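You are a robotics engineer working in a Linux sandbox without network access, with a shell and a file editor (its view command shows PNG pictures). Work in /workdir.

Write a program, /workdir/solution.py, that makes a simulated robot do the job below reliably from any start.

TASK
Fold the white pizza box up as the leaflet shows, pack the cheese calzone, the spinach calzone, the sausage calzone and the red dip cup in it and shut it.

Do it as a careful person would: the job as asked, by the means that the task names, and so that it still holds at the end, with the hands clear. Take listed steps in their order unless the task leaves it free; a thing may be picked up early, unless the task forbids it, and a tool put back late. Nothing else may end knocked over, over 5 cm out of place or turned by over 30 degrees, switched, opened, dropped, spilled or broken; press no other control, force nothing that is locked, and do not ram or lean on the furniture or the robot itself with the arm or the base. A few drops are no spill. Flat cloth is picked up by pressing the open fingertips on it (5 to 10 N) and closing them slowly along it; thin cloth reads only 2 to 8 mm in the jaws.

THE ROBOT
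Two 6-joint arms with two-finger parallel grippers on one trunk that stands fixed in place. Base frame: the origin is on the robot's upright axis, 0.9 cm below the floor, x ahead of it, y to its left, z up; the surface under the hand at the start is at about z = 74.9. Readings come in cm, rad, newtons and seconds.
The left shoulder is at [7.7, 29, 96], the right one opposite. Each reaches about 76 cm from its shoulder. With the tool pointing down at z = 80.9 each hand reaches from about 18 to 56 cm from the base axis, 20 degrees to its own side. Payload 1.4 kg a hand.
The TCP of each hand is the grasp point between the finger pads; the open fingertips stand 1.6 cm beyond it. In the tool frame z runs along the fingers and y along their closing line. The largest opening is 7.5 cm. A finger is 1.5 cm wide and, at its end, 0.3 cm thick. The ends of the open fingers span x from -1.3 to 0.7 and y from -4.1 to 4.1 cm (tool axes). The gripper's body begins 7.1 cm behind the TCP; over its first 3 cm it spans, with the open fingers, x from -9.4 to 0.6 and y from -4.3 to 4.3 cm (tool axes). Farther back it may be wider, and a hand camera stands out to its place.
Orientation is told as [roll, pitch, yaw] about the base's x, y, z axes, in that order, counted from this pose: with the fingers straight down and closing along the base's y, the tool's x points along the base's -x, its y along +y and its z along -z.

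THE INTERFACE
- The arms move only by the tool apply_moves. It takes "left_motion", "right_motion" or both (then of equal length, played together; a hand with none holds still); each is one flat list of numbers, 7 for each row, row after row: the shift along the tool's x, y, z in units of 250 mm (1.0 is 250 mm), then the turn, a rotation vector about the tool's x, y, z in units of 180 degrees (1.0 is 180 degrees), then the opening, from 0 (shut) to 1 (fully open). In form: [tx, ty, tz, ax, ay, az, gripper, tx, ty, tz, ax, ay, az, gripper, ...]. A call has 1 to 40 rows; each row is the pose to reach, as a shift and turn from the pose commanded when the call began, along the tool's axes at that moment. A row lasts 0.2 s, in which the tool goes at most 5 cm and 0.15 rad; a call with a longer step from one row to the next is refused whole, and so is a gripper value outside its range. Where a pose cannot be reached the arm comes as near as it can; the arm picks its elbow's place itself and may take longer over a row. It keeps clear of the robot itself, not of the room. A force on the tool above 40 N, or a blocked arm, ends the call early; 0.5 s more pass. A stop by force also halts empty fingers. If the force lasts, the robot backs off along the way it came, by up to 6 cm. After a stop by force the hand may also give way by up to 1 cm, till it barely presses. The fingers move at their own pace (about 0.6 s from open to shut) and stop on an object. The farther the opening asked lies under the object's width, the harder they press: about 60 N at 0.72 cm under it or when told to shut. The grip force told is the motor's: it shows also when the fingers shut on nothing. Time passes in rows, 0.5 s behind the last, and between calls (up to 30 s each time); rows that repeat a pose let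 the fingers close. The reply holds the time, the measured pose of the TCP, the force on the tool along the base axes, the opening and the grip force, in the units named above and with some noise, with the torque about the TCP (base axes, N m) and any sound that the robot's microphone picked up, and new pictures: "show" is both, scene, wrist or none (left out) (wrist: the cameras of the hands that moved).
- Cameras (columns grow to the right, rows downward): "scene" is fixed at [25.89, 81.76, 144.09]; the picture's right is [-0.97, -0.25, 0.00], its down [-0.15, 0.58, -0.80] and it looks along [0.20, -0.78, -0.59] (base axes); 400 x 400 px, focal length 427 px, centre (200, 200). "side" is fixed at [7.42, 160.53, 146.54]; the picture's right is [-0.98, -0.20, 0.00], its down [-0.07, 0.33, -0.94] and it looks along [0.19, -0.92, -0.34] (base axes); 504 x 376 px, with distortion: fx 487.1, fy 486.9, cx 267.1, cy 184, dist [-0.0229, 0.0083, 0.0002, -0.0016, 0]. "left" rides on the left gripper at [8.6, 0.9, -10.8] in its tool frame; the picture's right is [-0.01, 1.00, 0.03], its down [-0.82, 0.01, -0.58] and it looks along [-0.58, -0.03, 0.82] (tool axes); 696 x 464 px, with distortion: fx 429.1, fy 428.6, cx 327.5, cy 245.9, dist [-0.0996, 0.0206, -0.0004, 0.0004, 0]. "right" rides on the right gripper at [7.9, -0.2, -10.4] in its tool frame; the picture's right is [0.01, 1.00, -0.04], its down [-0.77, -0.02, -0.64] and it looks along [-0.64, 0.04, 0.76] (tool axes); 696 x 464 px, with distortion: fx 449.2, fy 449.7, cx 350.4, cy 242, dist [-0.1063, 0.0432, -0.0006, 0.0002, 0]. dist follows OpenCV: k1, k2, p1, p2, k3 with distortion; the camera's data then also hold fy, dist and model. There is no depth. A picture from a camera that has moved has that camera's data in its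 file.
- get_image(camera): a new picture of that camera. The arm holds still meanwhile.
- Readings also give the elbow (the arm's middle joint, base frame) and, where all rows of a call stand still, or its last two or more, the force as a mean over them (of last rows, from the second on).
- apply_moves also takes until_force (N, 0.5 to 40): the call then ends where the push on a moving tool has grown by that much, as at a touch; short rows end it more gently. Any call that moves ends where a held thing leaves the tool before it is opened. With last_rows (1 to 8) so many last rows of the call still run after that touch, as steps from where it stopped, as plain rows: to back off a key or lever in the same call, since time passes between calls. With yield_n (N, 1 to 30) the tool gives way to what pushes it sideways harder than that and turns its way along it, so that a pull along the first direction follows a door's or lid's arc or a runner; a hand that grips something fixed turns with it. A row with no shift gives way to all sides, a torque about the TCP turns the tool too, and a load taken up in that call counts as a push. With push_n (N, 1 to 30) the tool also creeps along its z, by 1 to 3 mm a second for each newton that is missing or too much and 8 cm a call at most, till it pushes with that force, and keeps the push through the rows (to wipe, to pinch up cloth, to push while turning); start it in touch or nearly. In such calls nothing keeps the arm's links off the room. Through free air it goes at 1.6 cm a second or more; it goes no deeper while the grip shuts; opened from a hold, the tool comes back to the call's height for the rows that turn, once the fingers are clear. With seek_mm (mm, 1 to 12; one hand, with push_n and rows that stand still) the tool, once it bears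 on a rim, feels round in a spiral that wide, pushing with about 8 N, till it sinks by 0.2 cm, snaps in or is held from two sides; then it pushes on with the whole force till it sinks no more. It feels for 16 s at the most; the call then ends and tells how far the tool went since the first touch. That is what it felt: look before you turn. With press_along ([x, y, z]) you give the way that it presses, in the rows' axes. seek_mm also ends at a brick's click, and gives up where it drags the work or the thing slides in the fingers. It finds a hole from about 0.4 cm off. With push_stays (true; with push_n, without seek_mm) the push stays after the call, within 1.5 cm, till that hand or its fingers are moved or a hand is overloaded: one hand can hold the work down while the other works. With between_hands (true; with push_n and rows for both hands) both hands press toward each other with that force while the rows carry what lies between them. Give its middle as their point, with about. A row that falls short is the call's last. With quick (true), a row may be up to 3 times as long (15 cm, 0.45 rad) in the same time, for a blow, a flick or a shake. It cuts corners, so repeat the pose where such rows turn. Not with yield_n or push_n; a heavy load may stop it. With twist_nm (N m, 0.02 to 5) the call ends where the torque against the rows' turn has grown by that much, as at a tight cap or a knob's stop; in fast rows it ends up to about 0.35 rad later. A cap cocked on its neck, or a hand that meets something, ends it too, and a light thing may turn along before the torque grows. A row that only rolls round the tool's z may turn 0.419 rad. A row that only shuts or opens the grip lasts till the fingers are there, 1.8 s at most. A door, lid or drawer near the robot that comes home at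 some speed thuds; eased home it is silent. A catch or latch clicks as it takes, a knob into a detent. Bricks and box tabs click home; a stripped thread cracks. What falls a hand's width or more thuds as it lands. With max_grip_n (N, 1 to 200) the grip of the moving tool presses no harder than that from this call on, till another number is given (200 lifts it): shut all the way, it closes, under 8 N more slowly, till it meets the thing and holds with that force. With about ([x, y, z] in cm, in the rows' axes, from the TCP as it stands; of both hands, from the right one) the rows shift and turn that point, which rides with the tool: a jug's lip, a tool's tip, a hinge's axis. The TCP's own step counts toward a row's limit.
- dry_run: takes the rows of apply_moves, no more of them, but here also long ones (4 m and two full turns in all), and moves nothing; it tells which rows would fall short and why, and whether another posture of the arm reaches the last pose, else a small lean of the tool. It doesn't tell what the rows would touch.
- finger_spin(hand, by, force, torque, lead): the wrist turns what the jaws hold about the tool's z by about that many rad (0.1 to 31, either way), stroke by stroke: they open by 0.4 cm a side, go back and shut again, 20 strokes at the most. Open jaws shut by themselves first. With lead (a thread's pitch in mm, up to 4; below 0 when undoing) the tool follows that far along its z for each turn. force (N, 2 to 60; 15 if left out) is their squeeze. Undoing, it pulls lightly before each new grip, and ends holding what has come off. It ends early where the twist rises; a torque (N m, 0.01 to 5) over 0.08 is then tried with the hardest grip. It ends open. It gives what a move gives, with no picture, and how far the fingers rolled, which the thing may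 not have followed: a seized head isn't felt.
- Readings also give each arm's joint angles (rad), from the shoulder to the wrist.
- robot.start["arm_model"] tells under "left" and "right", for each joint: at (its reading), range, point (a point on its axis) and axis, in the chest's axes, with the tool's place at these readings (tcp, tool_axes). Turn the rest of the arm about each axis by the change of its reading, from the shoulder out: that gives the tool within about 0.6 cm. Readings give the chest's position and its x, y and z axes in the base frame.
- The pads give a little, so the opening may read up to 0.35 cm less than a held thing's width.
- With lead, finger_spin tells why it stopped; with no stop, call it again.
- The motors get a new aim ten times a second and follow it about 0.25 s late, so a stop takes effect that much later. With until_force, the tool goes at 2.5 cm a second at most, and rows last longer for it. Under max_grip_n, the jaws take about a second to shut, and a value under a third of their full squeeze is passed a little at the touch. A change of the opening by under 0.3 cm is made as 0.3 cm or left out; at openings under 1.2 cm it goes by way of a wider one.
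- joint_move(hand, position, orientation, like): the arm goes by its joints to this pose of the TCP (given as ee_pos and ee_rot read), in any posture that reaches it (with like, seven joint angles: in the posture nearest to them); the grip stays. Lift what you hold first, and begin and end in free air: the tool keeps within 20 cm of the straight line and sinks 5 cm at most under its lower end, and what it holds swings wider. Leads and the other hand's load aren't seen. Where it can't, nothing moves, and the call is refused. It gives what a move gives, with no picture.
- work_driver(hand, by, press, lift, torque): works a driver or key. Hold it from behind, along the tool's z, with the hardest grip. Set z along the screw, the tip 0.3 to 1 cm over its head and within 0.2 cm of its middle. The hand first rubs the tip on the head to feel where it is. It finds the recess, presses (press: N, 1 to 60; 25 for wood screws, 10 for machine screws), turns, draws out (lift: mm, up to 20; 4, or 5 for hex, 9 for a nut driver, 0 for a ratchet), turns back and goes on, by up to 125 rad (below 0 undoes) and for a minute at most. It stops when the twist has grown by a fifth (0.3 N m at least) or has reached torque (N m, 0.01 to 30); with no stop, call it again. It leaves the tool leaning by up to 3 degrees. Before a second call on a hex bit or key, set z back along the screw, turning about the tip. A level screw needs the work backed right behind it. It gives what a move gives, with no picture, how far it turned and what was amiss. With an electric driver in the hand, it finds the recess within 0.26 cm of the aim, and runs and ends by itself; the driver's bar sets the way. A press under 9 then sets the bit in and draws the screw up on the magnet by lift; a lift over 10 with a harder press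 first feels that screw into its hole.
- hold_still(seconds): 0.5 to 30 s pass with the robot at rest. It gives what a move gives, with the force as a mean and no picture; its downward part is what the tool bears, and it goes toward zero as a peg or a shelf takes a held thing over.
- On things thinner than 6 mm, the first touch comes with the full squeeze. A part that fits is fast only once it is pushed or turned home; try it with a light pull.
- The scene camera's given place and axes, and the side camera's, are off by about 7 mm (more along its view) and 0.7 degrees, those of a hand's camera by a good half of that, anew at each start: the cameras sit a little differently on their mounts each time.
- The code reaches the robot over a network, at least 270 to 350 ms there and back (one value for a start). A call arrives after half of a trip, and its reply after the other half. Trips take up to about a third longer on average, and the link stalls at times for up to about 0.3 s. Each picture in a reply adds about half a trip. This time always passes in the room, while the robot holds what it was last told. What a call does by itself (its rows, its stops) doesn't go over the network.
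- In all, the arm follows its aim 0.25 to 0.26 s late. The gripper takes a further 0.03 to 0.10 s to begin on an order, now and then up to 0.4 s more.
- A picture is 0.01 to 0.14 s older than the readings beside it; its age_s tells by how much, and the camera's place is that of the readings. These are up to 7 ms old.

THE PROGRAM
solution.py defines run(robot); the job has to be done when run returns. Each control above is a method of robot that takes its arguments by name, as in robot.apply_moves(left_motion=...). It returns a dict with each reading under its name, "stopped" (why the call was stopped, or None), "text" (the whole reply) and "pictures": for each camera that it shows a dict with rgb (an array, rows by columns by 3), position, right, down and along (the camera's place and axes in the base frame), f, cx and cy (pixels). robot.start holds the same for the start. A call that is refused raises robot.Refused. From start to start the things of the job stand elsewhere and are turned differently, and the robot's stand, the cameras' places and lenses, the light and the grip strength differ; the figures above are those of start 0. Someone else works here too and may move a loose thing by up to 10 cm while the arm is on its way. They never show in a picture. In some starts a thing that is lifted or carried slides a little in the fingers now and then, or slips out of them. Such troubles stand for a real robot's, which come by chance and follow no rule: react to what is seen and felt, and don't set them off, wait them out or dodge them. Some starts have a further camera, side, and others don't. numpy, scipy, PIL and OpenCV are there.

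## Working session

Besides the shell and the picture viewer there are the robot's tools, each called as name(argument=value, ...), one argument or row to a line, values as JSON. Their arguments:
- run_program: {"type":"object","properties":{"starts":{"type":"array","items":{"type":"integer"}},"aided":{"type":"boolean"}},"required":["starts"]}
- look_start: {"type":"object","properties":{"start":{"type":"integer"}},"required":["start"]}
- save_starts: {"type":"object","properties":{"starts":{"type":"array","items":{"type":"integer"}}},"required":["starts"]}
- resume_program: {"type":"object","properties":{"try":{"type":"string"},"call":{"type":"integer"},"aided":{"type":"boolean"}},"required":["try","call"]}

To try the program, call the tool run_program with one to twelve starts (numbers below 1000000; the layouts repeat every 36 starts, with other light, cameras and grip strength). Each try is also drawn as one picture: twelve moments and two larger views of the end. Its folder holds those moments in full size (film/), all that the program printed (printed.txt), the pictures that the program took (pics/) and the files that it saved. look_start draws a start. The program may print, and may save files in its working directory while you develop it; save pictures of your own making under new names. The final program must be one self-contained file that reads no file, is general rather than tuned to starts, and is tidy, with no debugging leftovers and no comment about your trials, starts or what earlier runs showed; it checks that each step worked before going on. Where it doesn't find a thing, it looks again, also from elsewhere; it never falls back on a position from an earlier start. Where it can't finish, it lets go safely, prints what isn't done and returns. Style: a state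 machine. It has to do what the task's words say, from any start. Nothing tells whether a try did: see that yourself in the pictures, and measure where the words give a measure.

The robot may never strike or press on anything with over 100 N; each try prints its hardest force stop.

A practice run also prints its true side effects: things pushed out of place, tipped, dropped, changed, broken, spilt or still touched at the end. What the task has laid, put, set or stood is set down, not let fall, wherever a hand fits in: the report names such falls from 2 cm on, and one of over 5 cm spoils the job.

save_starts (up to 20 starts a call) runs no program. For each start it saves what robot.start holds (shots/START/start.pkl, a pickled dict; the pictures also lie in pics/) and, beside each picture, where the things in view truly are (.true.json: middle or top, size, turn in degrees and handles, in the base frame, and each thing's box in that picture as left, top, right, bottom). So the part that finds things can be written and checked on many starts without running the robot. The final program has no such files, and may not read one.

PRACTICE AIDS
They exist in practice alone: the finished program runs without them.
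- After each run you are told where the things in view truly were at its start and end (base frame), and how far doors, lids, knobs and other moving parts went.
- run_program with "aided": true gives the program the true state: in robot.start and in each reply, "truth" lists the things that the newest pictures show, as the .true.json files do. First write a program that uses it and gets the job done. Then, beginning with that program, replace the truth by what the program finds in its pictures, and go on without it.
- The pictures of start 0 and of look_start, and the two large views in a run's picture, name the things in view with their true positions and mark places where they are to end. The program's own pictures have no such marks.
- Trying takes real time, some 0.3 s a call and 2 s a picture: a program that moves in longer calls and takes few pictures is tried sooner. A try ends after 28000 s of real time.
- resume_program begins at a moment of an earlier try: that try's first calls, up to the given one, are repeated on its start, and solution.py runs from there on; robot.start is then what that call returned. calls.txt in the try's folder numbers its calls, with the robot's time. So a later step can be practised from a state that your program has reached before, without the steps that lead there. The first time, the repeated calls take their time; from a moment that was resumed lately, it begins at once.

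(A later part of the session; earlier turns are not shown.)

```bash
cd /workdir && python3 tools/lg.py 081_start5 272 301 front rim inner fe+ fe- 'front ear+' 'front ear-' side+ side- | cut -c1-150; python3 tools/lg.py 081_start7 310 345 front rim inner 'front ear+' 'front ear-' side+ side- | cut -c1-150; ls runs/081_start5/pics | tail -8; cat dev/dev.py
```

```text
272 r go<approach 0.2,3.5,6.2 F 4,5,1 w0.0 g42 box 0.0,0.0 -0  0 -0 16 - - 75 74 78 83 
273 r line<press 0.5,3.6,0.3 F 0,1,5 w0.0 g42 box -0.1,-0.1 -0  0 -0 16 - - 75 74 78 83 
274 r bear<press 1.2,3.9,-0.4 F 1,3,25 w0.0 g42 box -0.1,-0.1 -0  0 -0 16 - - 75 74 78 83 
275 l go<approach 5.8,-22.8,5.0 F 4,2,1 w0.0 g38 box -0.1,-0.1 -0  0 -0 16 - - 75 74 78 83 
276 l line<get_under 5.5,-22.5,2.2 F 2,0,2 w0.0 g38 box -0.1,-0.2 -0  0 -0 16 - - 75 74 78 83 
277 l line<touch_down 5.3,-22.6,0.4 F 1,-4,8 w0.0 g38 box -0.1,-0.2 -0  0 -0 16 - - 75 74 78 83 
278 l bear<touch_down 5.3,-22.6,0.4 F 1,-0,7 w0.0 g38 box -0.1,-0.2 -0  0 -0 16 - - 75 74 78 83 
279 l line<nudge 5.1,-21.0,0.5 F -2,-10,2 w0.0 g38 box -0.1,-0.1 -0  -0 -0 16 - - 75 74 78 83 
280 l through<swing 5.1,-20.2,2.5 F -2,-7,-1 w0.0 g38 box -0.1,-0.1 -0  1 7 30 - - 75 74 78 83 
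281 l through<swing 5.2,-17.8,5.4 F -3,-7,-2 w0.0 g38 box -0.1,-0.1 -0  15 12 39 - - 75 74 78 83 
282 l through<swing 5.3,-15.4,7.9 F -3,-5,-1 w0.0 g38 box -0.1,-0.1 -0  40 11 35 - - 75 76 78 81 
283 l through<swing 5.3,-12.4,9.1 F -4,-4,-0 w0.0 g38 box -0.1,-0.1 -0  64 9 32 - - 81 82 74 77 
284 l through<swing 5.5,-10.3,8.7 F -4,-5,0 w2.89 g0 box -0.1,-0.1 -0  85 8 30 - - 88 88 74 77 
285 l through<swing 5.6,-10.2,7.1 F 0,-2,7 w5.0 g0 box -0.1,-0.1 -0  91 11 36 - - 95 94 74 77 
286 l through<swing 5.7,-10.0,6.0 F -2,-2,8 w5.3 g2 box -0.1,-0.1 -0  93 15 49 - - 99 101 75 77 
287 l through<roll_over 5.7,-9.7,5.8 F 2,3,8 w4.25 g2 box -0.1,-0.1 -0  93 15 56 - - 100 101 76 77 
288 l through<swing 5.7,-9.4,5.7 F -4,-3,11 w4.01 g2 box -0.1,-0.1 -0  93 14 65 - - 101 102 76 77 
289 l through<swing 5.7,-9.4,5.7 F -2,-1,14 w3.77 g2 box -0.1,-0.1 -0  93 14 72 - - 101 101 78 78 
290 l through<swing 5.7,-9.4,5.5 F -3,-1,16 w3.84 g2 box -0.1,-0.1 -0  92 13 76 - - 101 101 78 78 
291 l through<swing 5.7,-9.4,5.4 F -2,-1,17 w3.6 g2 box -0.1,-0.1 -0  92 13 79 - - 101 101 79 79 
292 l through<swing 5.7,-9.4,5.3 F -3,-2,18 w3.67 g2 box -0.1,-0.1 -0  92 13 83 - - 101 101 80 80 
293 l through<swing 5.7,-9.5,5.1 F -3,-2,19 w3.67 g2 box -0.1,-0.1 -0  92 13 86 - - 100 100 81 81 
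294 l through<swing 5.7,-9.4,5.0 F -2,-2,22 w3.43 g3 box -0.1,-0.1 -0  91 12 92 - - 98 98 82 82 
295 l bear<work 5.7,-9.4,5.1 F -1,-0,3 w3.4 g1 box -0.1,-0.1 -0  91 12 95 - - 97 98 83 83 
296 l jaws<work 5.7,-9.4,5.1 F -3,-1,1 w5.0 g0 box -0.1,-0.1 -0  90 10 91 - - 91 91 82 83 
297 l line<rise 5.8,-9.6,12.9 F 1,-1,-3 w5.0 g0 box -0.1,-0.1 -0  52 3 53 - - 79 82 78 82 
298 r line<rise 0.8,3.8,6.7 F -0,0,-3 w0.0 g41 box -0.1,-0.1 -0  52 3 53 - - 79 82 78 82 
299 r go<park 6.5,59.8,20.3 F -3,1,1 w7.51 g0 box -0.1,-0.1 -0  52 3 53 - - 79 82 78 82 
300 l go<view 2.6,-7.4,23.1 F -3,2,0 w0.0 g27 box -0.1,-0.1 -0  52 3 53 - - 79 82 78 82 
301 l go<view 5.1,-20.2,19.5 F -3,1,1 w0.0 g27 box -0.1,-0.1 -0  52 3 53 - - 79 82 78 82 
310 l line<nudge 5.0,-20.9,0.6 F -2,-11,0 w0.0 g36 box 0.0,0.0 -0  -0 0 21 72 73 87 84 
311 l through<swing 5.1,-19.2,3.7 F -3,-6,-2 w0.0 g37 box 0.0,0.0 -0  6 8 39 72 73 87 84 
312 l through<swing 5.1,-16.9,6.7 F -5,-4,-3 w0.0 g37 box 0.0,0.0 -0  28 10 41 74 73 84 84 
313 l through<swing 5.2,-14.5,8.6 F -3,-3,-2 w0.0 g37 box 0.0,0.0 -0  47 10 39 78 77 80 79 
314 l through<swing 5.3,-11.9,9.6 F -4,-3,1 w1.39 g0 box 0.0,0.0 -0  67 9 38 84 83 80 77 
315 l through<swing 5.4,-10.4,8.4 F -1,-2,4 w3.92 g0 box 0.0,0.0 -0  84 9 38 88 88 80 77 
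316 l through<swing 5.4,-10.8,6.6 F -0,-2,7 w5.02 g1 box 0.0,0.0 -0  91 10 42 92 92 80 77 
317 l through<swing 5.4,-10.5,5.8 F -0,-2,8 w5.34 g2 box 0.0,0.0 -0  91 14 56 94 93 80 77 
318 l through<roll_over 5.3,-10.2,5.6 F -1,1,8 w4.23 g2 box 0.0,0.0 -0  90 14 66 92 92 80 78 
319 l through<swing 5.4,-10.0,5.5 F 0,-1,9 w3.97 g1 box 0.0,0.0 -0  91 11 80 92 92 80 78 
320 l through<swing 5.4,-9.9,5.4 F 2,-2,12 w3.68 g1 box 0.0,0.0 -0  91 10 88 92 92 80 79 
321 l through<swing 5.4,-9.9,5.2 F 1,-3,15 w3.68 g0 box 0.0,0.0 -0  91 11 94 92 91 80 80 
322 l through<swing 5.5,-9.7,4.9 F 1,-1,15 w3.39 g1 box 0.0,0.0 -0  91 11 101 91 91 81 81 
323 l through<swing 5.6,-9.3,4.1 F 3,-1,12 w3.31 g7 box 0.0,0.0 -0  90 13 110 90 90 82 82 
324 l through<swing 5.7,-9.3,4.2 F 0,0,2 w3.22 g3 box 0.0,0.0 -0  90 13 113 90 90 83 83 stopped in row 3 (left hand): the held thing left the tool; th
325 r resume<through 0.4,3.8,-0.3 F -0,2,23 w0.0 g40 box 0.0,0.0 -0  90 12 114 90 90 83 83 
326 l through<swing 5.6,-9.4,3.7 F 2,-1,12 w2.84 g16 box 0.0,0.0 -0  90 17 118 90 90 84 84 
327 l through<swing 5.4,-9.8,2.9 F 2,-0,11 w2.44 g24 box 0.0,0.0 -0  90 29 120 90 90 86 86 
328 l through<swing 5.3,-10.3,2.9 F -2,4,8 w1.54 g6 box 0.0,0.0 -0  90 42 123 90 90 87 87 
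329 l line<roll_over 5.5,-10.2,3.0 F -1,-1,-1 w1.36 g10 box 0.0,0.0 -0  90 46 123 90 90 87 87 
330 l line<roll_over 5.5,-10.3,3.6 F 9,-2,2 w1.3 g6 box -0.1,-0.1 -0  90 47 122 90 90 88 88 
331 l jaws<roll_over 5.5,-10.5,3.6 F 5,-2,3 w0.87 g22 box -0.1,-0.1 -0  90 56 122 90 90 88 88 
332 l bear<press_home 5.6,-10.6,3.3 F 1,0,23 w0.87 g22 box -0.1,-0.1 -0  90 59 120 90 90 88 88 
333 l line<nudge 7.1,-10.3,3.2 F -19,1,21 w0.87 g22 box 0.5,-0.3 2  90 61 119 90 90 88 88 
334 l line<nudge 4.9,-11.4,3.0 F 16,-2,25 w0.9 g24 box -0.4,-0.8 -2  90 68 112 90 90 88 88 
335 l line<nudge 3.0,-12.4,3.0 F 18,-2,24 w0.9 g24 box -1.4,-1.4 -6  90 72 109 90 90 88 88 
336 l line<nudge 4.9,-12.0,3.1 F -19,2,22 w0.9 g24 box -0.6,-1.4 -3  90 73 107 90 90 88 88 
337 l line<nudge 6.6,-11.7,3.0 F -20,-1,22 w0.9 g25 box 0.4,-1.5 -0  90 74 106 90 90 89 89 
338 l line<nudge 4.4,-12.7,2.8 F 16,-3,24 w0.93 g26 box -0.5,-1.8 -4  90 78 103 90 90 89 89 
339 l bear<work 4.3,-12.9,3.3 F 7,-1,6 w0.93 g26 box -0.7,-1.9 -4  90 78 102 90 90 89 89 
340 l jaws<work 4.3,-13.1,3.4 F 0,-1,3 w4.93 g0 box -0.7,-1.9 -4  90 77 102 90 90 89 89 
341 l line<rise 4.4,-13.3,10.9 F -0,0,-2 w4.93 g0 box -0.7,-1.9 -4  90 74 105 90 90 89 89 
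342 r line<rise 0.4,2.3,6.4 F -0,1,-4 w0.0 g40 box -0.7,-1.9 -4  90 74 105 90 90 89 88 
343 r go<park 9.1,50.8,22.0 F -4,1,2 w7.51 g0 box -0.7,-1.9 -4  90 74 105 90 90 89 88 
344 l go<view 1.8,-11.9,23.5 F -4,-1,1 w0.0 g40 box -0.7,-1.9 -4  90 74 105 90 90 89 88 
345 l go<view 2.6,-21.1,19.8 F -3,-1,1 w0.0 g41 box -0.7,-1.9 -4  90 74 105 90 90 89 88 
359_left.json
359_left.png
360_left.json
360_left.png
366_left.json
366_left.png
367_left.json
367_left.png
# ---- development only ----
import pickle as _pk, time as _time, sys as _sys, base64 as _b64, zlib as _zl
TRUE = {'right side': 'side+', 'left side': 'side-', 'front wall': 'front', 'wall top': 'rim', 'inner wall': 'inner', 'back wall': 'back', 'lid': 'lid', 'lid flap': 'flap',
        'right lid wing': 'wing+', 'left lid wing': 'wing-', 'right front ear': 'front ear+', 'left front ear': 'front ear-', 'right back ear': 'back ear+', 'left back ear': 'back ear-'}
MOCK = False; ECHO = False; STOP = globals().get('STOP'); BLOB = globals().get('BLOB'); MAXFAULT = globals().get('MAXFAULT', 6)
def short(n): return n.replace('front ear', 'fe').replace('back ear', 'be').replace('side', 's').replace('wing', 'w')
def fmt(k): return ','.join(f'{v:g}' for v in k)


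class Logged:
    def __init__(s, robot):
        s._r = robot; s.start = robot.start; s.Refused = robot.Refused; s.log = []; s.n = 0; s.lines = []; s.tru = dict.fromkeys(PANELS, 0.0); s.food = {}; s.b = None; s.peak = {}
        s._add('start', {}, robot.start)
    def _add(s, name, kw, o):
        d = {k: v for k, v in o.items() if k not in ('pictures',)}; d['pictures'] = {}
        for c, p in (o.get('pictures') or {}).items():
            if not MOCK: p = dict(p); p['png'] = cv2.imencode('.png', p.pop('rgb')[:, :, ::-1])[1]; d['pictures'][c] = p
        f = _sys._getframe(2); names = []
        while f and f.f_code.co_name != 'visit': names.append(f.f_code.co_name); f = f.f_back
        s.log.append(dict(n=s.n, call=name, kw=kw, out=d, tag='<'.join(n for n in names if n not in ('call', 'send', 'advance', 'perform', 'g', 'wrapped'))[:60]))
        T = {t['name']: t for t in o.get('truth', [])}
        for k, v in TRUE.items():
            if 'white pizza box ' + k in T: s.tru[v] = T['white pizza box ' + k]['now']; s.peak[v] = max(s.peak.get(v, 0), s.tru[v])
        s.food.update({n: t for n, t in T.items() if 'calzone' in n or 'dip cup' in n}); s.b = T.get('white pizza box', s.b)
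        if o.get('heard'): s.say('  heard', o['heard'])
    def say(s, *a):
        s.lines.append(f'[{s.n}] ' + ' '.join(map(str, a)))
        if ECHO: print(s.lines[-1], flush=True)
    def __getattr__(s, name):
        f = getattr(s._r, name)
        def g(**kw):
            o = f(**kw); s.n += 1; s._add(name, kw, o); return o
        return g


def patch(cls, name):
    def deco(g):
        f = getattr(cls, name)
        def wrapped(*a, **k): return g(f, *a, **k)
        setattr(cls, name, wrapped)
    return deco


def who(c): return f'{c.arm.name[0]}({fmt(c.key)})' if c else ''


@patch(Step, 'perform')
def g(f, s, plan):
    R.peak = {}; R.notes = []; n0 = R.n
    try: f(s, plan)
    finally:
        c = s.cell; names = family('front') + ['side+', 'side-', 'front ear+', 'front ear-'] if isinstance(s, Roll) else family('back') + ['back ear+', 'back ear-'] if s.name == 'lid' else family(s.name)[:2] + [PANELS[s.name][0]] * ('ear' in s.name or s.name == 'inner')
        R.say(f'{n0}', type(s).__name__, short(s.name), who(plan.work), who(plan.help), f'v{plan.score:.2f}', *R.notes, f'^{R.peak.get(s.name, 0):.0f}', *[f'{short(n)}={R.tru[n]:.0f}({c.ang[n]:.0f})' for n in names],
              f'| {c.B[0, 3]:.1f} {c.B[1, 3]:.1f} {yaw_of(c.B) / DEG % 360:.0f}', *([f"e{R.b['centre'][0] - c.B[0, 3]:.1f},{R.b['centre'][1] - c.B[1, 3]:.1f},{wrap(R.b['yaw'] * DEG - yaw_of(c.B)) / DEG:.0f}"] if R.b and not MOCK else []))


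@patch(Fold, 'swing')
def g(f, s, *a, **k):
    n = R.n; r = f(s, *a, **k); R.notes.append(f'sw{r:.0f}/{R.n - n}'); return r


@patch(Carry, 'pick')
def g(f, s, arm, grasp):
    r = f(s, arm, grasp); R.notes.append(f'w{arm.width} d{(r - grasp)[:3, 3].round(1)}'); return r


@patch(Carry, 'perform')
def g(f, s):
    R.notes = []; n0 = R.n; p = s.food.place
    try: f(s)
    finally:
        T = s.targets[s.choice.key[-1]][1]; t = min(R.food.values(), key=lambda t: np.linalg.norm(s.food.place - t['centre'][:2]), default=None)
        R.say(n0, 'Carry', s.food.kind, p.round(), who(s.choice), f'v{s.score:.2f} to {T[:2, 3].round(1)}{yaw_of(T) / DEG:.0f}', *R.notes, 'seen', apply(inv(s.cell.B), np.r_[s.food.place, 0])[:2].round(1), f'{s.food.doubt:.1f}',
              *(['true', apply(inv(level(*R.b['centre'][:2], R.b['yaw'], R.b['centre'][2])), t['centre']).round(1), t['tilt']] if t and not MOCK else []))


@patch(Belief, 'study')
def g(f, s, shot):
    r = f(s, shot)
    if r[1] < 0 and s is J.cell.box: R.say('  disagrees', shot.camera, round(r[0]))
    return r


CASES = []; CHEAT = globals().get('CHEAT')
@patch(Cell, 'inspect')
def g(f, c, shots, names):
    if not MOCK:
        S = [{**{k: v for k, v in s.__dict__.items() if k not in ('rgb', 'grey', 'light', 'warmth')}, 'png': cv2.imencode('.png', s.rgb[:, :, ::-1])[1], 'hidden': cv2.imencode('.png', s.hidden.astype(np.uint8))[1]} for s in shots]
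        CASES.append(dict(n=R.n, step=type(J.step).__name__, names=list(names), shots=S, tru=dict(R.tru), b=R.b, box=copy.deepcopy({k: v for k, v in c.box.__dict__.items() if k != 'errors'}),
                          weights={n: e.weights.copy() for n, e in c.box.errors.items()}, food=[dict(x.__dict__) for x in c.food], edges=c.edges, tfood=copy.deepcopy(R.food), leaflet=c.leaflet))
    try: f(c, shots, names)
    finally:
        bad = [n for n, a in c.ang.items() if abs(a - R.tru[n]) > (18 if n in ('rim', 'inner') else 8)] if R.b and not MOCK else []
        if bad: R.say('  MISREAD', *[f'{short(n)}={R.tru[n]:.0f}({c.ang[n]:.0f})' for n in bad])
        if bad and CHEAT: c.box.assume(LATCHED if R.tru['rim'] > 65 and R.tru['front'] > 80 else {n: R.tru[n] for n in family('front')} if c.box.latched else {}); c.box.assume({n: R.tru[n] for n in bad if not (c.box.latched and n in LATCHED)})


def dumps(j):
    c = j.cell; d = {k: v for k, v in c.__dict__.items() if k not in ('robot', 'arms', 'box', 'fresh', 'food', 'tried')}
    K = {k: v for k, v in c.box.__dict__.items() if k != 'errors'}; K['P'] = np.linalg.cholesky(K['P'] + 1e-9 * np.eye(len(K['P']))).astype(np.float32)
    return _zl.compress(_pk.dumps(({n: {k: v for k, v in a.__dict__.items() if k not in ('cell', 'chain', 'err')} for n, a in c.arms.items()}, {n: e.weights for n, e in c.box.errors.items()}, K, d,
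                                   [f.__dict__ for f in c.food], {k: v for k, v in c.tried.items() if isinstance(k, tuple)}, j.state.name, j.stage.name, R.n)))


def loads(j, blob):
    c = j.cell; A, E, K, d, F, tried, state, stage, R.n = _pk.loads(_zl.decompress(blob)); c.__dict__.update(d); L = K['P'].astype(float); K['P'] = L @ L.T; c.box.__dict__.update(K)
    for n in A: c.arms[n].__dict__.update(A[n])
    for n in E: c.box.errors[n].weights = E[n]
    c.food = [Food.__new__(Food) for _ in F]
    for f, v in zip(c.food, F): f.__dict__.update(v)
    c.tried.update(tried); j.state, j.stage, j.first = State[state], State[stage], []


@patch(Job, 'visit')
def g(f, j, state):
    if not MOCK: R.log[-1]['state'] = dumps(j)
    if state.name == STOP or j.visits[State.RECOVER] >= MAXFAULT: return State.DONE
    t = _time.process_time(); nxt = f(j, state); c = j.cell
    if nxt is State.RECOVER: R.say('FAULT', state.name, j.trouble[:110])
    elif state in (State.SURVEY, State.RECOVER, State.FIND_FOOD, State.CHECK):
        R.say(state.name, f'{c.B[:3, 3].round(1)} {yaw_of(c.B) / DEG % 360:.0f}', R.b and (R.b['centre'], R.b['yaw']), f'inland {c.edges and c.inland(c.B[:3, 3]).round(1)}', *[f'{x.kind[:2]}{x.place.round()}' for x in c.food],
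              *([a.offset[:3, 3].round(1) for a in c.arms.values()] if state is State.SURVEY else [f'{short(n)}={R.tru[n]:.0f}({a:.0f})' for n, a in c.ang.items() if abs(a - R.tru[n]) > 8 or state is State.CHECK and n in ('lid', 'back')] * (not MOCK)))
    if _time.process_time() - t > 25: R.say('  slow', round(_time.process_time() - t))
    return nxt


def run(robot):
    import traceback
    global R, J
    R = Logged(robot); t = _time.process_time(); J = None
    try:
        J = Job(R)
        if BLOB and robot.start['clock'] > 0: loads(J, _b64.b64decode(BLOB[min(BLOB, key=lambda t: abs(t - robot.start['clock']))]))
        globals().get('main', Job.run)(J)
    except Exception:
        R.say('ERROR', *[l + '\n' for l in traceback.format_exc().split('\n') if l.strip(' ~^')][-9:])
    R.say('END', J and J.stage.name, 'faults', J and J.visits[State.RECOVER], 'cpu', round(_time.process_time() - t))
    if not MOCK: _pk.dump(R.log, open('log.pkl', 'wb')); _pk.dump((robot.start['arm_model'], CASES), open('cases.pkl', 'wb')); open('notes.txt', 'w').write('\n'.join(R.lines) + '\n'); print(R.lines[-1])
```

```bash
cd /workdir && P="front rim inner 'front ear+' 'front ear-' side+ side-"; f(){ eval python3 tools/lg.py $1 $2 $3 $P | grep -v " r " | sed 's/through<//; s/line<//' | cut -c1-110; }; f 081_start1 255 281; f 081_start1 291 306; f 081_start12 266 286;  f 081_start26 338 355
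```

```text
255 l swing 5.5,-10.3,5.9 F -1,-1,10 w5.45 g2 box -0.1,-0.1 -0  92 14 50 97 100 77 73 
256 l roll_over 5.4,-10.1,5.8 F -1,2,8 w4.21 g2 box -0.1,-0.1 -0  90 14 58 93 98 77 74 
257 l swing 5.4,-9.7,5.9 F -0,-0,10 w3.96 g2 box -0.1,-0.1 -0  92 12 66 95 101 77 75 
258 l swing 5.4,-9.7,5.6 F 0,-2,11 w4.05 g2 box -0.1,-0.1 -0  91 11 73 95 101 78 76 
259 l swing 5.5,-9.6,5.4 F -1,-2,16 w3.82 g2 box -0.1,-0.1 -0  91 10 80 94 102 78 78 
260 l swing 5.5,-9.6,5.3 F 1,-2,18 w3.82 g2 box -0.1,-0.1 -0  91 10 83 94 102 79 79 
261 l swing 5.5,-9.5,5.1 F 3,-1,19 w3.56 g3 box -0.1,-0.1 -0  91 10 88 94 101 79 81 
262 l swing 5.5,-9.6,4.9 F 2,-0,19 w3.65 g2 box -0.1,-0.1 -0  91 9 94 93 100 80 82 
263 l swing 5.5,-9.7,4.3 F 1,-1,18 w3.4 g2 box -0.1,-0.1 -0  91 12 106 91 91 82 82 
264 l swing 5.5,-9.5,3.7 F 1,0,17 w3.02 g2 box -0.1,-0.1 -0  90 19 111 91 91 84 84 
265 l swing 5.6,-9.7,3.2 F 3,-0,15 w2.57 g21 box -0.1,-0.1 -0  90 27 116 90 90 85 85 
266 l swing 5.5,-10.2,2.9 F -1,4,14 w1.78 g12 box -0.1,-0.1 -0  90 36 123 90 90 87 86 
267 l roll_over 5.7,-10.2,2.9 F 2,-1,2 w1.4 g10 box -0.1,-0.1 -0  90 44 123 90 90 87 87 
268 l roll_over 5.2,-10.6,3.4 F 10,-3,3 w1.37 g8 box -0.3,-0.2 -1  90 46 122 90 90 87 87 
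269 l jaws<roll_over 5.2,-10.6,3.4 F 9,-3,3 w1.37 g8 box -0.3,-0.2 -1  90 46 122 90 90 88 88 
270 l bear<press_home 5.4,-10.6,3.1 F -0,1,22 w1.35 g7 box -0.3,-0.2 -1  90 47 122 90 90 88 88 
271 l nudge 6.1,-10.4,2.4 F -14,0,20 w1.3 g4 box -0.3,-0.2 -1  90 52 120 90 90 88 88 
272 l nudge 5.6,-10.9,3.2 F 12,2,24 w1.26 g2 box -0.3,-0.2 -1  89 71 103 90 90 88 88 
273 l nudge 5.7,-11.0,4.8 F 4,1,7 w1.04 g35 box -0.4,-0.3 -1  90 70 105 90 90 88 88 stopped in row 8 (left han
275 l nudge 5.5,-11.2,4.4 F 14,2,25 w1.08 g6 box -0.4,-0.3 -1  90 70 105 90 90 88 88 
276 l nudge 6.5,-10.7,3.9 F -18,2,22 w1.12 g8 box -0.4,-0.3 -1  90 70 105 90 90 88 88 
277 l nudge 7.0,-10.7,3.2 F -16,-0,21 w1.12 g8 box -0.4,-0.3 -1  90 70 105 90 90 88 88 
278 l nudge 6.4,-11.2,4.1 F 15,1,26 w1.06 g6 box -0.4,-0.3 -1  90 70 105 90 90 88 88 
279 l bear<work 6.5,-11.1,4.6 F 7,2,7 w1.06 g5 box -0.4,-0.3 -1  90 70 105 90 90 88 88 
280 l jaws<work 6.6,-12.0,4.9 F 2,-3,6 w4.95 g0 box -0.4,-0.3 -1  90 60 86 90 90 88 87 
281 l rise 8.0,-12.6,12.1 F -6,2,-2 w4.97 g0 box -0.4,-0.3 -1  52 39 70 83 80 84 80 
291 l get_under 5.0,-14.6,6.9 F -0,-1,2 w4.19 g0 box -0.3,-0.3 -0  52 39 69 83 80 84 80 
292 l settle<get_under 5.0,-14.4,7.0 F 0,-0,-2 w4.19 g0 box -0.3,-0.3 -0  52 39 69 83 80 84 80 
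293 l settle<get_under 5.2,-14.4,7.0 F 0,0,-2 w4.19 g0 box -0.3,-0.3 -0  52 39 69 83 80 84 80 
294 l get_under 5.2,-13.5,5.9 F 0,-0,2 w4.19 g0 box -0.3,-0.4 -0  52 39 69 83 80 84 80 
295 l swing 5.4,-12.0,5.2 F -0,-2,4 w5.09 g0 box -0.3,-0.4 -0  52 39 69 83 81 84 80 
296 l swing 5.5,-9.9,4.6 F -1,-3,6 w5.44 g2 box -0.3,-0.4 -0  72 37 69 88 106 82 81 
297 l roll_over 5.4,-10.6,4.3 F 0,-1,11 w4.37 g7 box -0.3,-0.4 -0  74 31 78 87 107 84 84 
298 l swing 5.5,-9.7,4.2 F 2,-3,12 w4.0 g15 box -0.3,-0.4 -0  84 27 84 89 122 85 92 
299 l swing 5.4,-9.5,4.4 F 3,-4,18 w3.65 g26 box -0.3,-0.4 -0  88 -0 110 89 121 85 92 
300 l swing 5.5,-9.6,4.3 F 3,-5,19 w3.71 g30 box -0.3,-0.4 -0  86 2 109 89 118 85 92 
301 l swing 5.5,-9.9,4.3 F 3,-5,21 w3.58 g25 box -0.3,-0.4 -0  83 5 110 89 112 85 92 
302 l swing 5.5,-9.8,4.2 F 3,-5,22 w3.58 g22 box -0.3,-0.4 -0  84 7 109 89 110 85 92 
303 l swing 5.5,-9.8,4.2 F 3,-5,22 w3.53 g27 box -0.3,-0.4 -0  84 5 112 89 108 85 92 
304 l swing 5.5,-9.8,4.1 F 3,-5,24 w3.47 g26 box -0.3,-0.4 -0  85 5 113 89 106 85 92 
305 l bear<work 5.5,-9.7,4.2 F 3,-2,5 w3.46 g24 box -0.3,-0.4 -0  86 5 113 89 106 85 92 
306 l jaws<work 5.5,-9.7,4.2 F 2,-1,3 w5.04 g0 box -0.3,-0.4 -0  80 23 94 88 96 86 88 
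266 l swing 5.8,-9.7,3.7 F 4,-1,15 w2.8 g8 box -0.2,-0.3 -0  90 18 115 90 90 84 84 
267 l swing 5.8,-9.8,3.1 F 3,-1,11 w2.48 g14 box -0.2,-0.3 -0  90 26 120 90 90 86 86 
268 l swing 5.7,-10.3,3.0 F -1,2,12 w1.75 g4 box -0.2,-0.3 -0  90 37 123 90 90 87 87 
269 l swing 5.7,-10.3,2.7 F 0,1,4 w1.5 g4 box -0.2,-0.3 -0  90 45 122 90 90 87 87 stopped in row 3 (left hand)
271 l swing 5.7,-10.5,2.6 F -0,3,10 w1.5 g4 box -0.2,-0.3 -0  90 45 122 90 90 87 87 
272 l roll_over 5.8,-10.4,2.5 F -0,-1,1 w1.33 g3 box -0.2,-0.3 -0  90 51 120 90 90 88 88 stopped in row 3 (lef
274 l roll_over 5.8,-10.4,2.5 F 3,-1,-1 w1.29 g4 box -0.2,-0.4 -0  90 51 121 90 90 88 88 
275 l roll_over 5.7,-10.5,3.5 F 8,-2,3 w1.29 g3 box -0.2,-0.4 -0  90 50 121 90 90 88 88 
276 l jaws<roll_over 5.7,-10.6,3.6 F 5,-2,4 w0.88 g26 box -0.2,-0.4 -0  91 56 122 90 90 88 88 
277 l bear<press_home 5.8,-10.7,3.4 F 7,-0,24 w0.84 g25 box -0.2,-0.4 -0  90 58 121 90 90 88 88 
278 l nudge 7.7,-10.4,3.5 F -17,-1,22 w0.88 g25 box 0.6,-0.7 3  90 60 119 90 90 88 88 
279 l nudge 5.4,-11.6,3.2 F 17,-3,22 w0.88 g26 box -0.2,-1.1 -1  90 63 117 90 90 88 88 
280 l nudge 3.6,-12.4,3.2 F 19,-1,24 w0.88 g26 box -1.3,-1.6 -5  90 64 116 90 90 88 88 
281 l nudge 5.8,-12.0,3.4 F -19,1,20 w0.88 g26 box -0.2,-1.6 -3  90 64 116 90 90 88 88 
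282 l nudge 7.5,-11.6,3.4 F -20,1,22 w0.88 g26 box 1.0,-1.6 -0  90 64 116 90 90 88 88 
283 l nudge 5.2,-12.7,3.2 F 17,-2,23 w0.88 g26 box 0.0,-2.1 -4  90 66 114 90 90 88 88 
284 l bear<work 5.3,-12.9,3.6 F 5,1,5 w0.88 g27 box 0.0,-2.1 -5  90 66 114 90 90 88 88 
285 l jaws<work 5.3,-13.6,3.8 F 1,-1,6 w5.04 g0 box 0.0,-2.1 -5  90 60 98 90 90 88 88 
286 l rise 5.5,-13.9,11.2 F -0,2,-3 w5.04 g0 box 0.0,-2.1 -5  52 37 73 86 80 88 81 
338 l swing 5.7,-10.6,2.9 F 0,0,3 w1.75 g5 box -0.1,-0.4 0  90 38 123 90 90 87 87 stopped in row 1 (left hand)
340 l swing 5.6,-10.8,2.5 F 0,1,3 w1.32 g6 box -0.1,-0.4 0  90 48 122 90 90 87 87 stopped in row 2 (left hand)
342 l swing 5.6,-10.9,2.4 F -0,2,7 w1.3 g5 box -0.1,-0.4 0  90 49 122 90 90 88 88 
343 l roll_over 5.8,-10.7,2.5 F 3,-2,-5 w1.3 g6 box -0.1,-0.4 0  90 49 122 90 90 88 88 
344 l roll_over 5.7,-10.8,3.8 F 9,-2,3 w1.3 g4 box -0.2,-0.4 0  90 49 121 90 90 88 88 
345 l jaws<roll_over 5.7,-10.8,3.8 F 8,-1,3 w1.3 g4 box -0.2,-0.4 0  90 48 121 90 90 88 88 
346 l bear<press_home 5.9,-10.9,3.6 F 4,1,24 w1.3 g4 box -0.2,-0.4 0  90 51 119 90 90 88 88 
347 l nudge 6.4,-10.8,2.7 F -15,2,20 w1.27 g4 box -0.2,-0.4 0  90 55 118 90 90 88 88 
348 l nudge 4.3,-11.9,2.5 F 19,-2,24 w0.9 g27 box -1.1,-0.8 -4  90 61 119 90 90 88 88 
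349 l nudge 2.3,-12.7,2.5 F 18,-2,24 w0.9 g27 box -2.2,-1.3 -8  90 62 118 90 90 88 88 
350 l nudge 4.6,-12.5,2.7 F -18,1,22 w0.88 g26 box -1.1,-1.3 -5  90 62 117 90 90 88 88 
351 l nudge 6.3,-12.2,2.7 F -19,0,22 w0.88 g26 box 0.1,-1.3 -3  90 63 117 90 90 88 88 
352 l nudge 3.7,-13.2,2.5 F 17,-2,23 w0.9 g28 box -1.0,-1.8 -7  90 65 115 90 90 88 88 
353 l bear<work 3.8,-13.3,2.9 F 7,-1,5 w0.9 g27 box -1.0,-1.8 -7  90 65 115 90 90 88 88 
354 l jaws<work 3.8,-13.9,3.0 F 1,-2,5 w5.03 g0 box -1.0,-1.8 -7  90 59 100 90 90 88 88 
355 l rise 4.1,-14.1,10.8 F 0,1,-3 w5.05 g0 box -1.0,-1.8 -7  52 36 72 82 80 84 80 
```

```bash
cd /workdir && grep -H "heard" runs/07[0-9]*/notes.txt runs/081*/notes.txt | cut -c6-120 | head -20; P="front rim inner 'front ear+' 'front ear-' side+ side-"; f(){ eval python3 tools/lg.py $1 $2 $3 $P | grep -v " r " | sed 's/through<//; s/line<//' | cut -c1-100; }; for r in 075_start1 075_start9 075_start15; do n=$(grep heard runs/$r/notes.txt | head -1 | sed 's/\[\([0-9]*\)\].*/\1/'); [ -n "$n" ] && f $r $((n-4)) $((n+2)); done; ./ln 081 'Sweep s' 120 | grep -o "sw.*|" | tr '\n' ' '; cat blob
```

```text
075_start1/notes.txt:[343]   heard click, click
075_start15/notes.txt:[277]   heard click, click
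075_start9/notes.txt:[317]   heard click, click
339 l roll_over 3.6,-10.5,3.3 F 7,-0,5 w1.24 g4 box -0.4,-0.3 -1  90 47 123 90 90 90 89 
340 l jaws<roll_over 3.6,-10.5,3.3 F 6,0,4 w1.24 g4 box -0.4,-0.3 -1  90 47 123 90 90 90 89 
341 l bear<press_home 3.7,-10.4,3.1 F 3,1,24 w1.26 g4 box -0.4,-0.3 -1  90 52 120 90 90 90 89 
342 l nudge 4.4,-10.4,2.3 F -14,1,20 w1.01 g6 box -0.4,-0.3 -1  90 58 120 90 90 90 88 
343 l nudge 3.9,-10.7,2.9 F 13,0,24 w1.01 g6 box -0.4,-0.3 -1  90 83 97 90 90 90 89 
344 l nudge 3.9,-10.9,4.1 F 14,2,24 w1.03 g7 box -0.5,-0.4 -1  90 90 91 90 90 90 89 
345 l nudge 5.0,-10.6,3.5 F -16,1,20 w1.01 g6 box -0.5,-0.4 -1  90 90 91 90 90 90 89 
313 l roll_over 4.3,-11.0,3.5 F 8,-1,4 w1.19 g3 box -0.5,-0.6 -1  90 70 105 90 90 91 88 
314 l jaws<roll_over 4.3,-11.1,3.5 F 6,0,4 w0.9 g30 box -0.5,-0.6 -1  90 69 111 90 90 91 88 
315 l bear<press_home 4.4,-11.1,3.4 F 5,0,24 w0.9 g30 box -0.5,-0.6 -1  90 69 111 90 90 91 88 
316 l nudge 6.1,-11.1,3.4 F -23,-1,20 w0.9 g31 box 0.4,-1.0 2  90 73 107 90 90 91 88 
317 l nudge 4.0,-12.0,3.2 F 17,-0,24 w0.93 g30 box -0.4,-1.6 -2  90 82 98 90 90 91 89 
318 l nudge 2.2,-13.0,3.2 F 19,-1,24 w0.93 g32 box -1.4,-2.2 -6  90 84 96 90 90 91 89 
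319 l nudge 4.1,-13.0,3.4 F -20,-0,20 w0.93 g31 box -0.6,-2.4 -3  90 85 96 90 90 91 89 
273 l nudge 3.4,-11.8,2.7 F 19,-2,24 w0.84 g41 box -1.3,-0.9 -5  90 60 120 90 90 88 88 
274 l nudge 1.3,-12.7,2.7 F 21,-2,24 w0.84 g42 box -2.4,-1.4 -9  90 60 119 90 90 88 88 
275 l nudge 3.4,-12.8,2.9 F -23,-1,21 w0.86 g42 box -1.5,-1.7 -7  90 61 119 90 90 88 88 
276 l nudge 5.2,-12.7,2.7 F -16,0,21 w0.92 g9 box -0.5,-1.8 -3  90 62 118 90 90 88 88 
277 l nudge 4.6,-12.7,3.5 F 14,0,23 w1.03 g5 box -0.5,-1.8 -4  90 81 100 90 90 89 89 
278 l bear<work 4.8,-12.7,3.8 F 4,-1,6 w1.0 g4 box -0.5,-1.8 -4  90 81 100 90 90 89 89 
279 l jaws<work 4.8,-12.7,3.9 F 5,0,2 w5.02 g0 box -0.5,-1.8 -4  90 80 100 90 90 89 89 
sw156/10 ^149 s+=84(84) be+=-18(-18) | sw156/9 ^139 s-=77(77) be-=-1(0) | sw155/10 ^139 s-=81(80) be-=-1(0) | sw132/12 ^121 s+=72(73) be+=0(0) | sw169/5 ^159 s+=90(91) be+=-35(-35) | sw160/11 ^152 s+=88(89) be+=-26(-25) | sw158/10 ^137 s-=76(75) be-=-1(0) | sw157/10 ^146 s-=83(83) be-=-9(-8) | sw134/13 ^122 s+=72(72) be+=0(0) | sw133/8 ^116 s+=72(72) be+=0(0) | sw155/10 ^148 s+=83(84) be+=-12(-11) | sw155/10 ^139 s-=80(79) be-=-1(0) | sw159/11 ^140 s-=82(81) be-=-1(0) | sw156/9 ^146 s+=78(78) be+=-10(-10) | sw161/12 ^159 s+=91(91) be+=-35(-34) | sw167/5 ^28 s-=10(10) be-=0(0) | sw161/11 ^144 s-=83(83) be-=-8(-8) | sw156/9 ^148 s+=82(82) be+=-14(-14) | sw155/10 ^137 s-=75(75) be-=-1(0) | #!/usr/bin/env python3
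"""./blob RUN N [RUN N ...]: states saved at or before call N"""
import sys,glob,base64,pickle
B={}
for r,n in zip(sys.argv[1::2],sys.argv[2::2]):
    d=glob.glob(f'/workdir/runs/{r}*')[0]; e=[e for e in pickle.load(open(d+'/log.pkl','rb')) if 'state' in e and e['n']<=int(n)][-1]
    B[float(e['out']['clock'])]=base64.b64encode(e['state']).decode(); print(d,e['n'],e['out']['clock'])
open('/workdir/dev/blob.py','w').write(f"BLOB = {B!r}\n")
```

```bash
cd /workdir && ./ln 081 'Sweep s\+' 130; n=$(grep "sw134/13" runs/081_start22/notes.txt | sed 's/\[\([0-9]*\)\].*/\1/'); python3 tools/lg.py 081_start22 $((n-14)) $((n-4)) side+ 'back ear+' 'front ear+'| cut -c1-110; ls runs/081_start22/film
```

```text
== 081_start1
[57] 33 Sweep s+ l(0,1,-3,-20,-20) r(-6,0,42,90,225) v0.68 sw156/10 ^149 s+=84(84) be+=-18(-18) | 45.0 11.7 160 e0.2,-0.3,0
== 081_start12
[108] 83 Sweep s+ l(30,-1,0,-10,-10) r(6,8,30,90,180) v0.49 sw132/12 ^121 s+=72(73) be+=0(0) | 43.7 6.5 175 e0.1,-0.1,-0
[127] 108 Sweep s+ r(-30,1,0,-20,-20) l(0,-8,30,270,135) v0.51 sw169/5 ^159 s+=90(91) be+=-35(-35) | 43.9 6.4 175 e-0.1,0.0,0
== 081_start15
[68] 44 Sweep s+ r(-10,-1,6,-20,-20) l(-6,4,42,270,135) v0.71 sw160/11 ^152 s+=88(89) be+=-26(-25) | 43.8 8.3 206 e-0.6,0.1,1
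== 081_start22
[106] 79 Sweep s+ l(20,1,-3,-10,-10) r(6,4,42,90,180) v0.50 sw134/13 ^122 s+=72(72) be+=0(0) | 43.6 21.8 179 e-0.2,-0.0,-0
[127] 106 Sweep s+ l(20,1,0,-20,-20) r(6,8,30,90,180) v0.51 sw133/8 ^116 s+=72(72) be+=0(0) | 43.8 21.8 178 e-0.0,-0.0,-0
== 081_start26
[55] 31 Sweep s+ r(-20,1,0,-20,-20) l(-6,-4,42,270,135) v0.64 sw155/10 ^148 s+=83(84) be+=-12(-11) | 47.0 8.0 205 e-0.3,-0.2,0
== 081_start5
[145] 122 Sweep s+ l(20,1,-3,-20,-20) r(-6,4,42,45,225) v0.54 sw156/9 ^146 s+=78(78) be+=-10(-10) | 46.9 15.6 177 e0.2,0.0,1
== 081_start7
[60] 35 Sweep s+ l(20,1,0,-20,-20) r(-6,4,30,90,225) v0.70 sw161/12 ^159 s+=91(91) be+=-35(-34) | 44.3 5.6 165 e0.2,0.1,-0
== 081_start9
[78] 55 Sweep s+ l(20,1,0,-10,-10) r(-6,4,42,90,225) v0.64 sw156/9 ^148 s+=82(82) be+=-14(-14) | 43.7 12.7 174 e0.2,0.1,-0
92 l through<swing 8.6,-2.5,4.9 F 9,-2,-0 w7.5 g1 box -0.3,-0.4 -0  64 0 0 
93 l through<swing 7.3,-2.5,5.5 F 8,-1,2 w7.5 g1 box -0.3,-0.4 -0  80 0 0 
94 l through<swing 5.4,-2.5,5.5 F 9,-1,3 w7.5 g1 box -0.3,-0.4 -0  103 0 0 
95 l through<swing 4.0,-2.6,5.0 F 10,-3,11 w7.5 g1 box -0.3,-0.4 -0  121 0 0 
96 l through<swing 4.4,-2.4,4.0 F 12,-3,17 w7.5 g1 box -0.3,-0.4 -0  121 0 0 
97 l through<swing 4.3,-2.4,3.9 F 12,-4,17 w7.5 g1 box -0.4,-0.4 -0  121 0 0 
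98 l through<swing 4.3,-2.4,3.9 F 13,-4,19 w7.5 g1 box -0.4,-0.4 -0  121 0 0 
99 l through<swing 4.3,-2.5,3.9 F 13,-3,22 w7.5 g1 box -0.4,-0.4 -0  121 0 0 
100 l through<swing 4.2,-2.5,3.8 F 14,-4,22 w7.5 g1 box -0.4,-0.4 -0  121 0 0 
101 l through<swing 4.2,-2.5,3.8 F 14,-3,22 w7.5 g1 box -0.4,-0.4 -0  122 0 0 
102 l line<work 10.8,-2.5,10.3 F -3,0,-1 w7.48 g0 box -0.7,-0.6 -1  72 0 0 
00_0s.png
01_51s.png
02_74s.png
03_122s.png
04_176s.png
05_267s.png
06_335s.png
07_469s.png
08_646s.png
09_850s.png
10_945s.png
11_1083s.png
```

```bash
cd /workdir && cat dev/solid.py
```

```text
def _finger():
    """Spheres (x, y outward from the pad, z, radius) that fill one finger."""
    S = []
    for z, back, thick in ((1.3, -0.4, 0.3), (0.8, -0.8, 0.34), (0.1, -1.3, 0.45), (-0.8, -2.2, 0.65), (-1.9, -3.3, 0.9),
                           (-3.2, -4.9, 1.3), (-4.6, -7.5, 1.7), (-6.0, -9.4, 2.2)):
        r = thick / 2
        S += [(x, r, z, r) for x in np.linspace(0.7 - r, back + r, int((0.7 - back) / (1.4 * thick)) + 2)]
    return np.array(S)


FINGER = _finger()
PALM = np.array([(-4.4, 0, z, 3.0) for z in (-11.0, -13.5, -16.0, -18.5)]
                + [(x, y, -8.1, 1.2) for x in (-8.3, -5.7, -3.1, -0.5) for y in (-3.3, -1.1, 1.1, 3.3)]
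                + [(x, 0, -12.3, 0.7) for x in (0.0, 2.0, 4.0, 6.0)] + [(8.8, 0, -11.6, 2.0), (-8.3, 0, -10, 1.5)])
HAND = np.vstack([FINGER, FINGER * (1, -1, 1, 1), PALM])
SPREAD = np.outer(np.repeat([0.5, -0.5, 0], [len(FINGER), len(FINGER), len(PALM)]), (0, 1, 0, 0))


def hand_spheres(width):
    """Spheres of the whole hand in the tool frame, the fingers first."""
    return HAND + np.multiply.outer(width, SPREAD)


def finger_spheres(width):
    return hand_spheres(width)[:2 * len(FINGER)]


def moved(T, S):
    """The spheres (.., n, 4) as poses (.., 4, 4) carry them."""
    centres = S[..., :3] @ np.swapaxes(T[..., :3, :3], -1, -2) + T[..., None, :3, 3]
    return np.concatenate([centres, S[..., 3:] + 0 * centres[..., :1]], -1)


def lowest(S):
    return (S[..., 2] - S[..., 3]).min(-1)


def arm_spheres(chain, q, width):
    """Spheres (.., n, 4) of the hand, the upper arm, the forearm and the wrist, in the base frame."""
    P, A, T = chain.joints(q)
    shoulder, elbow, pitch, wrist = (P[..., k:k + 1, :] for k in range(1, 5))
    across, up = A[..., 1:2, :], -A[..., 4:5, :]
    knee = elbow + 0.057 * (pitch - elbow) - 0.231 * np.cross(across, pitch - elbow)
    t = np.linspace(0, 1, 7)[:, None]
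    centres = np.concatenate([shoulder + t[1:] * (elbow - shoulder), knee + t * (pitch - knee),
                              wrist + 6.5 * up, pitch + 3.0 * up + 0.3 * (wrist - pitch)], -2)
    radii = np.r_[[4.5] * 5, 7.0, 5.5, [3.6] * 5, 4.0, 4.0, 3.3][:, None] + 0 * centres[..., :1]
    return np.concatenate([moved(T, hand_spheres(width)), np.concatenate([centres, radii], -1)], -2)


# Among an arm's spheres: all but the fingertips, and a thinned set that still marks its whole outline.
BULK = np.r_[HAND[:, 2] < -2.5, np.ones(15, bool)]
SPARSE = np.r_[0:2 * len(FINGER):13, 2 * len(FINGER):len(BULK)]


def gap_between(A, B):
    """Least distance of the spheres A (.., n, 4) from the spheres B (m, 4)."""
    d = (cdist(A[..., :3].reshape(-1, 3), B[:, :3]) - B[:, 3]).min(1)
    return (d.reshape(A.shape[:-1]) - A[..., 3]).min(-1)


class Blocks:
    """Obstacles as turned blocks, each given as (pose, low corner, high corner)."""

    def __init__(self, blocks):
        self.R = np.array([T[:3, :3] for T, _, _ in blocks])
        self.middle = np.array([apply(T, np.add(a, b) / 2) for T, a, b in blocks])
        self.half = np.array([np.subtract(b, a) / 2 for _, a, b in blocks])

    def gap(self, S):
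        """Least distance of the spheres (.., n, 4) from the blocks."""
        P, least = S[..., :3].reshape(-1, 3), np.inf
        for R, middle, half in zip(self.R, self.middle, self.half):
            d = np.abs((P - middle) @ R) - half
            out = np.maximum(d, 0)
            deep = np.minimum(np.maximum(np.maximum(d[:, 0], d[:, 1]), d[:, 2]), 0)
            least = np.minimum(least, np.sqrt(np.einsum("ij,ij->i", out, out)) + deep)
        return (least.reshape(S.shape[:-1]) - S[..., 3]).min(-1)


TRUNK = [(np.eye(4), (-8, -45, 79), (19.5, 45, 88.3)), (np.eye(4), (-8, -7, 0), (8, 7, 81)),
         (np.eye(4), (-3, -3, 80), (3, 3, 200))]
```

```bash
cd /workdir && python3 tools/lg.py 081_start7 651 667 back lid wing+ wing- flap | cut -c1-150; python3 tools/lg.py 081_start7 445 456 wing+ | cut -c1-110;  python3 tools/lg.py 081_start7 464 473 wing+ | cut -c1-110
```

```text
651 l go<approach -1.3,0.8,7.1 F 5,-0,0 w0.0 g40 box 0.0,0.0 -0  0 0 74 94 72 
652 l line<hold -1.8,1.1,3.7 F -0,1,2 w0.0 g40 box 0.0,0.0 -0  0 0 74 94 72 
653 l line<press -1.7,1.1,0.2 F 0,1,3 w0.0 g40 box 0.0,0.0 -0  0 0 74 94 72 
654 l bear<press -1.5,1.0,-0.1 F -2,-1,19 w0.0 g40 box 0.0,0.0 -0  0 0 74 94 72 
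655 r go<approach 9.4,29.3,6.5 F -1,0,3 w3.51 g0 box 0.0,0.0 -0  0 -0 74 94 72 
656 r line<work 9.6,29.0,1.4 F -1,1,2 w3.51 g0 box 0.0,0.0 -0  0 -0 74 94 72 
657 r settle<work 9.6,28.9,1.4 F -3,-1,-3 w3.51 g0 box 0.0,0.0 -0  0 -0 74 94 72 
658 r settle<work 9.8,29.0,1.6 F -3,-1,-2 w3.51 g0 box 0.0,0.0 -0  0 -0 74 94 72 
659 r jaws<work 10.1,29.0,1.6 F -2,-0,-0 w0.26 g11 box 0.1,0.0 -1  0 0 91 94 72 
660 r line<work 10.0,21.3,14.5 F 5,6,-3 w0.29 g10 box 0.1,0.0 -1  42 9 90 94 72 
661 r line<work 9.8,26.3,9.3 F -3,-3,0 w0.29 g9 box 0.1,0.0 -1  42 6 90 94 72 
662 r jaws<work 9.5,25.9,9.1 F -4,-3,0 w3.48 g0 box 0.1,0.0 -1  5 6 74 94 72 
663 r line<rise 9.6,26.7,15.1 F 1,-1,-2 w3.48 g0 box 0.1,0.0 -1  5 6 74 94 72 
664 l line<rise -1.5,1.2,6.8 F 0,0,-2 w0.0 g40 box 0.1,0.0 -1  5 6 74 94 72 
665 l go<park 21.0,-28.1,21.1 F -3,-3,2 w7.51 g0 box 0.1,0.0 -1  5 -4 74 94 72 
666 r go<view 8.7,25.0,24.0 F -2,-2,2 w0.0 g40 box 0.1,0.0 -1  5 -4 74 94 72 
667 r go<view 2.8,29.5,24.1 F 5,2,-3 w0.0 g40 box 0.1,0.0 -1  5 -4 74 94 72 
445 l bear<press 0.3,22.2,-0.5 F 6,-6,27 w0.0 g36 box -0.3,0.5 1  17 
446 r go<approach 11.7,27.7,6.2 F -0,1,2 w7.51 g0 box -0.3,0.5 1  17 
447 r line<work 11.3,28.2,3.3 F 1,-1,3 w7.51 g0 box -0.3,0.5 1  17 
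448 r settle<work 11.2,28.1,3.4 F 4,0,2 w7.51 g0 box -0.3,0.5 1  17 
449 r line<work 10.8,27.8,0.8 F -0,-1,3 w7.51 g0 box -0.3,0.5 1  17 
450 r line<work 9.4,27.7,1.0 F 8,-1,3 w7.51 g0 box -0.3,0.5 1  16 
451 r through<swing 8.9,27.7,2.4 F 4,-1,-5 w7.51 g0 box -0.3,0.6 1  30 
452 r through<swing 5.3,27.1,5.1 F 1,0,-2 w7.51 g0 box -0.3,0.6 1  18 
453 r through<swing 0.9,27.3,4.9 F 4,-1,2 w7.51 g0 box -0.3,0.6 1  18 
454 r through<swing 1.5,29.0,0.7 F 6,2,5 w7.51 g0 box -0.3,0.6 1  18 
455 r line<work 9.6,27.8,9.5 F -4,1,-0 w7.51 g0 box -0.3,0.6 1  18 
456 l line<rise -0.3,22.6,6.9 F -0,0,-2 w0.0 g36 box -0.3,0.6 1  18 
464 l line<work 11.6,24.8,3.1 F -0,0,2 w7.51 g0 box -0.1,-0.0 -0  18 
465 l settle<work 11.7,24.8,3.5 F -1,2,-3 w7.51 g0 box -0.1,-0.0 -0  18 
466 l line<work 11.4,25.2,0.9 F 0,1,2 w7.51 g0 box -0.1,-0.0 -0  18 
467 l line<work 9.9,24.6,1.0 F 8,-5,2 w7.51 g0 box -0.1,-0.0 -0  18 
468 l through<swing 9.4,24.6,2.0 F 4,1,-4 w7.51 g0 box -0.1,-0.0 -0  30 
469 l through<swing 8.9,24.6,2.7 F 5,-0,-5 w7.51 g1 box -0.3,0.1 -0  40 
470 l through<swing 6.1,24.9,4.1 F 1,-3,0 w7.51 g0 box -1.1,0.3 -1  18 
471 l through<swing 1.8,24.6,4.2 F 4,-4,1 w7.51 g0 box -1.1,0.3 -1  18 
472 l through<swing 1.7,23.6,0.6 F 6,-6,8 w7.51 g0 box -1.1,0.3 -1  18 
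473 l line<work 10.2,25.2,9.0 F -4,5,-1 w7.51 g0 box -1.1,0.3 -1  18 
```

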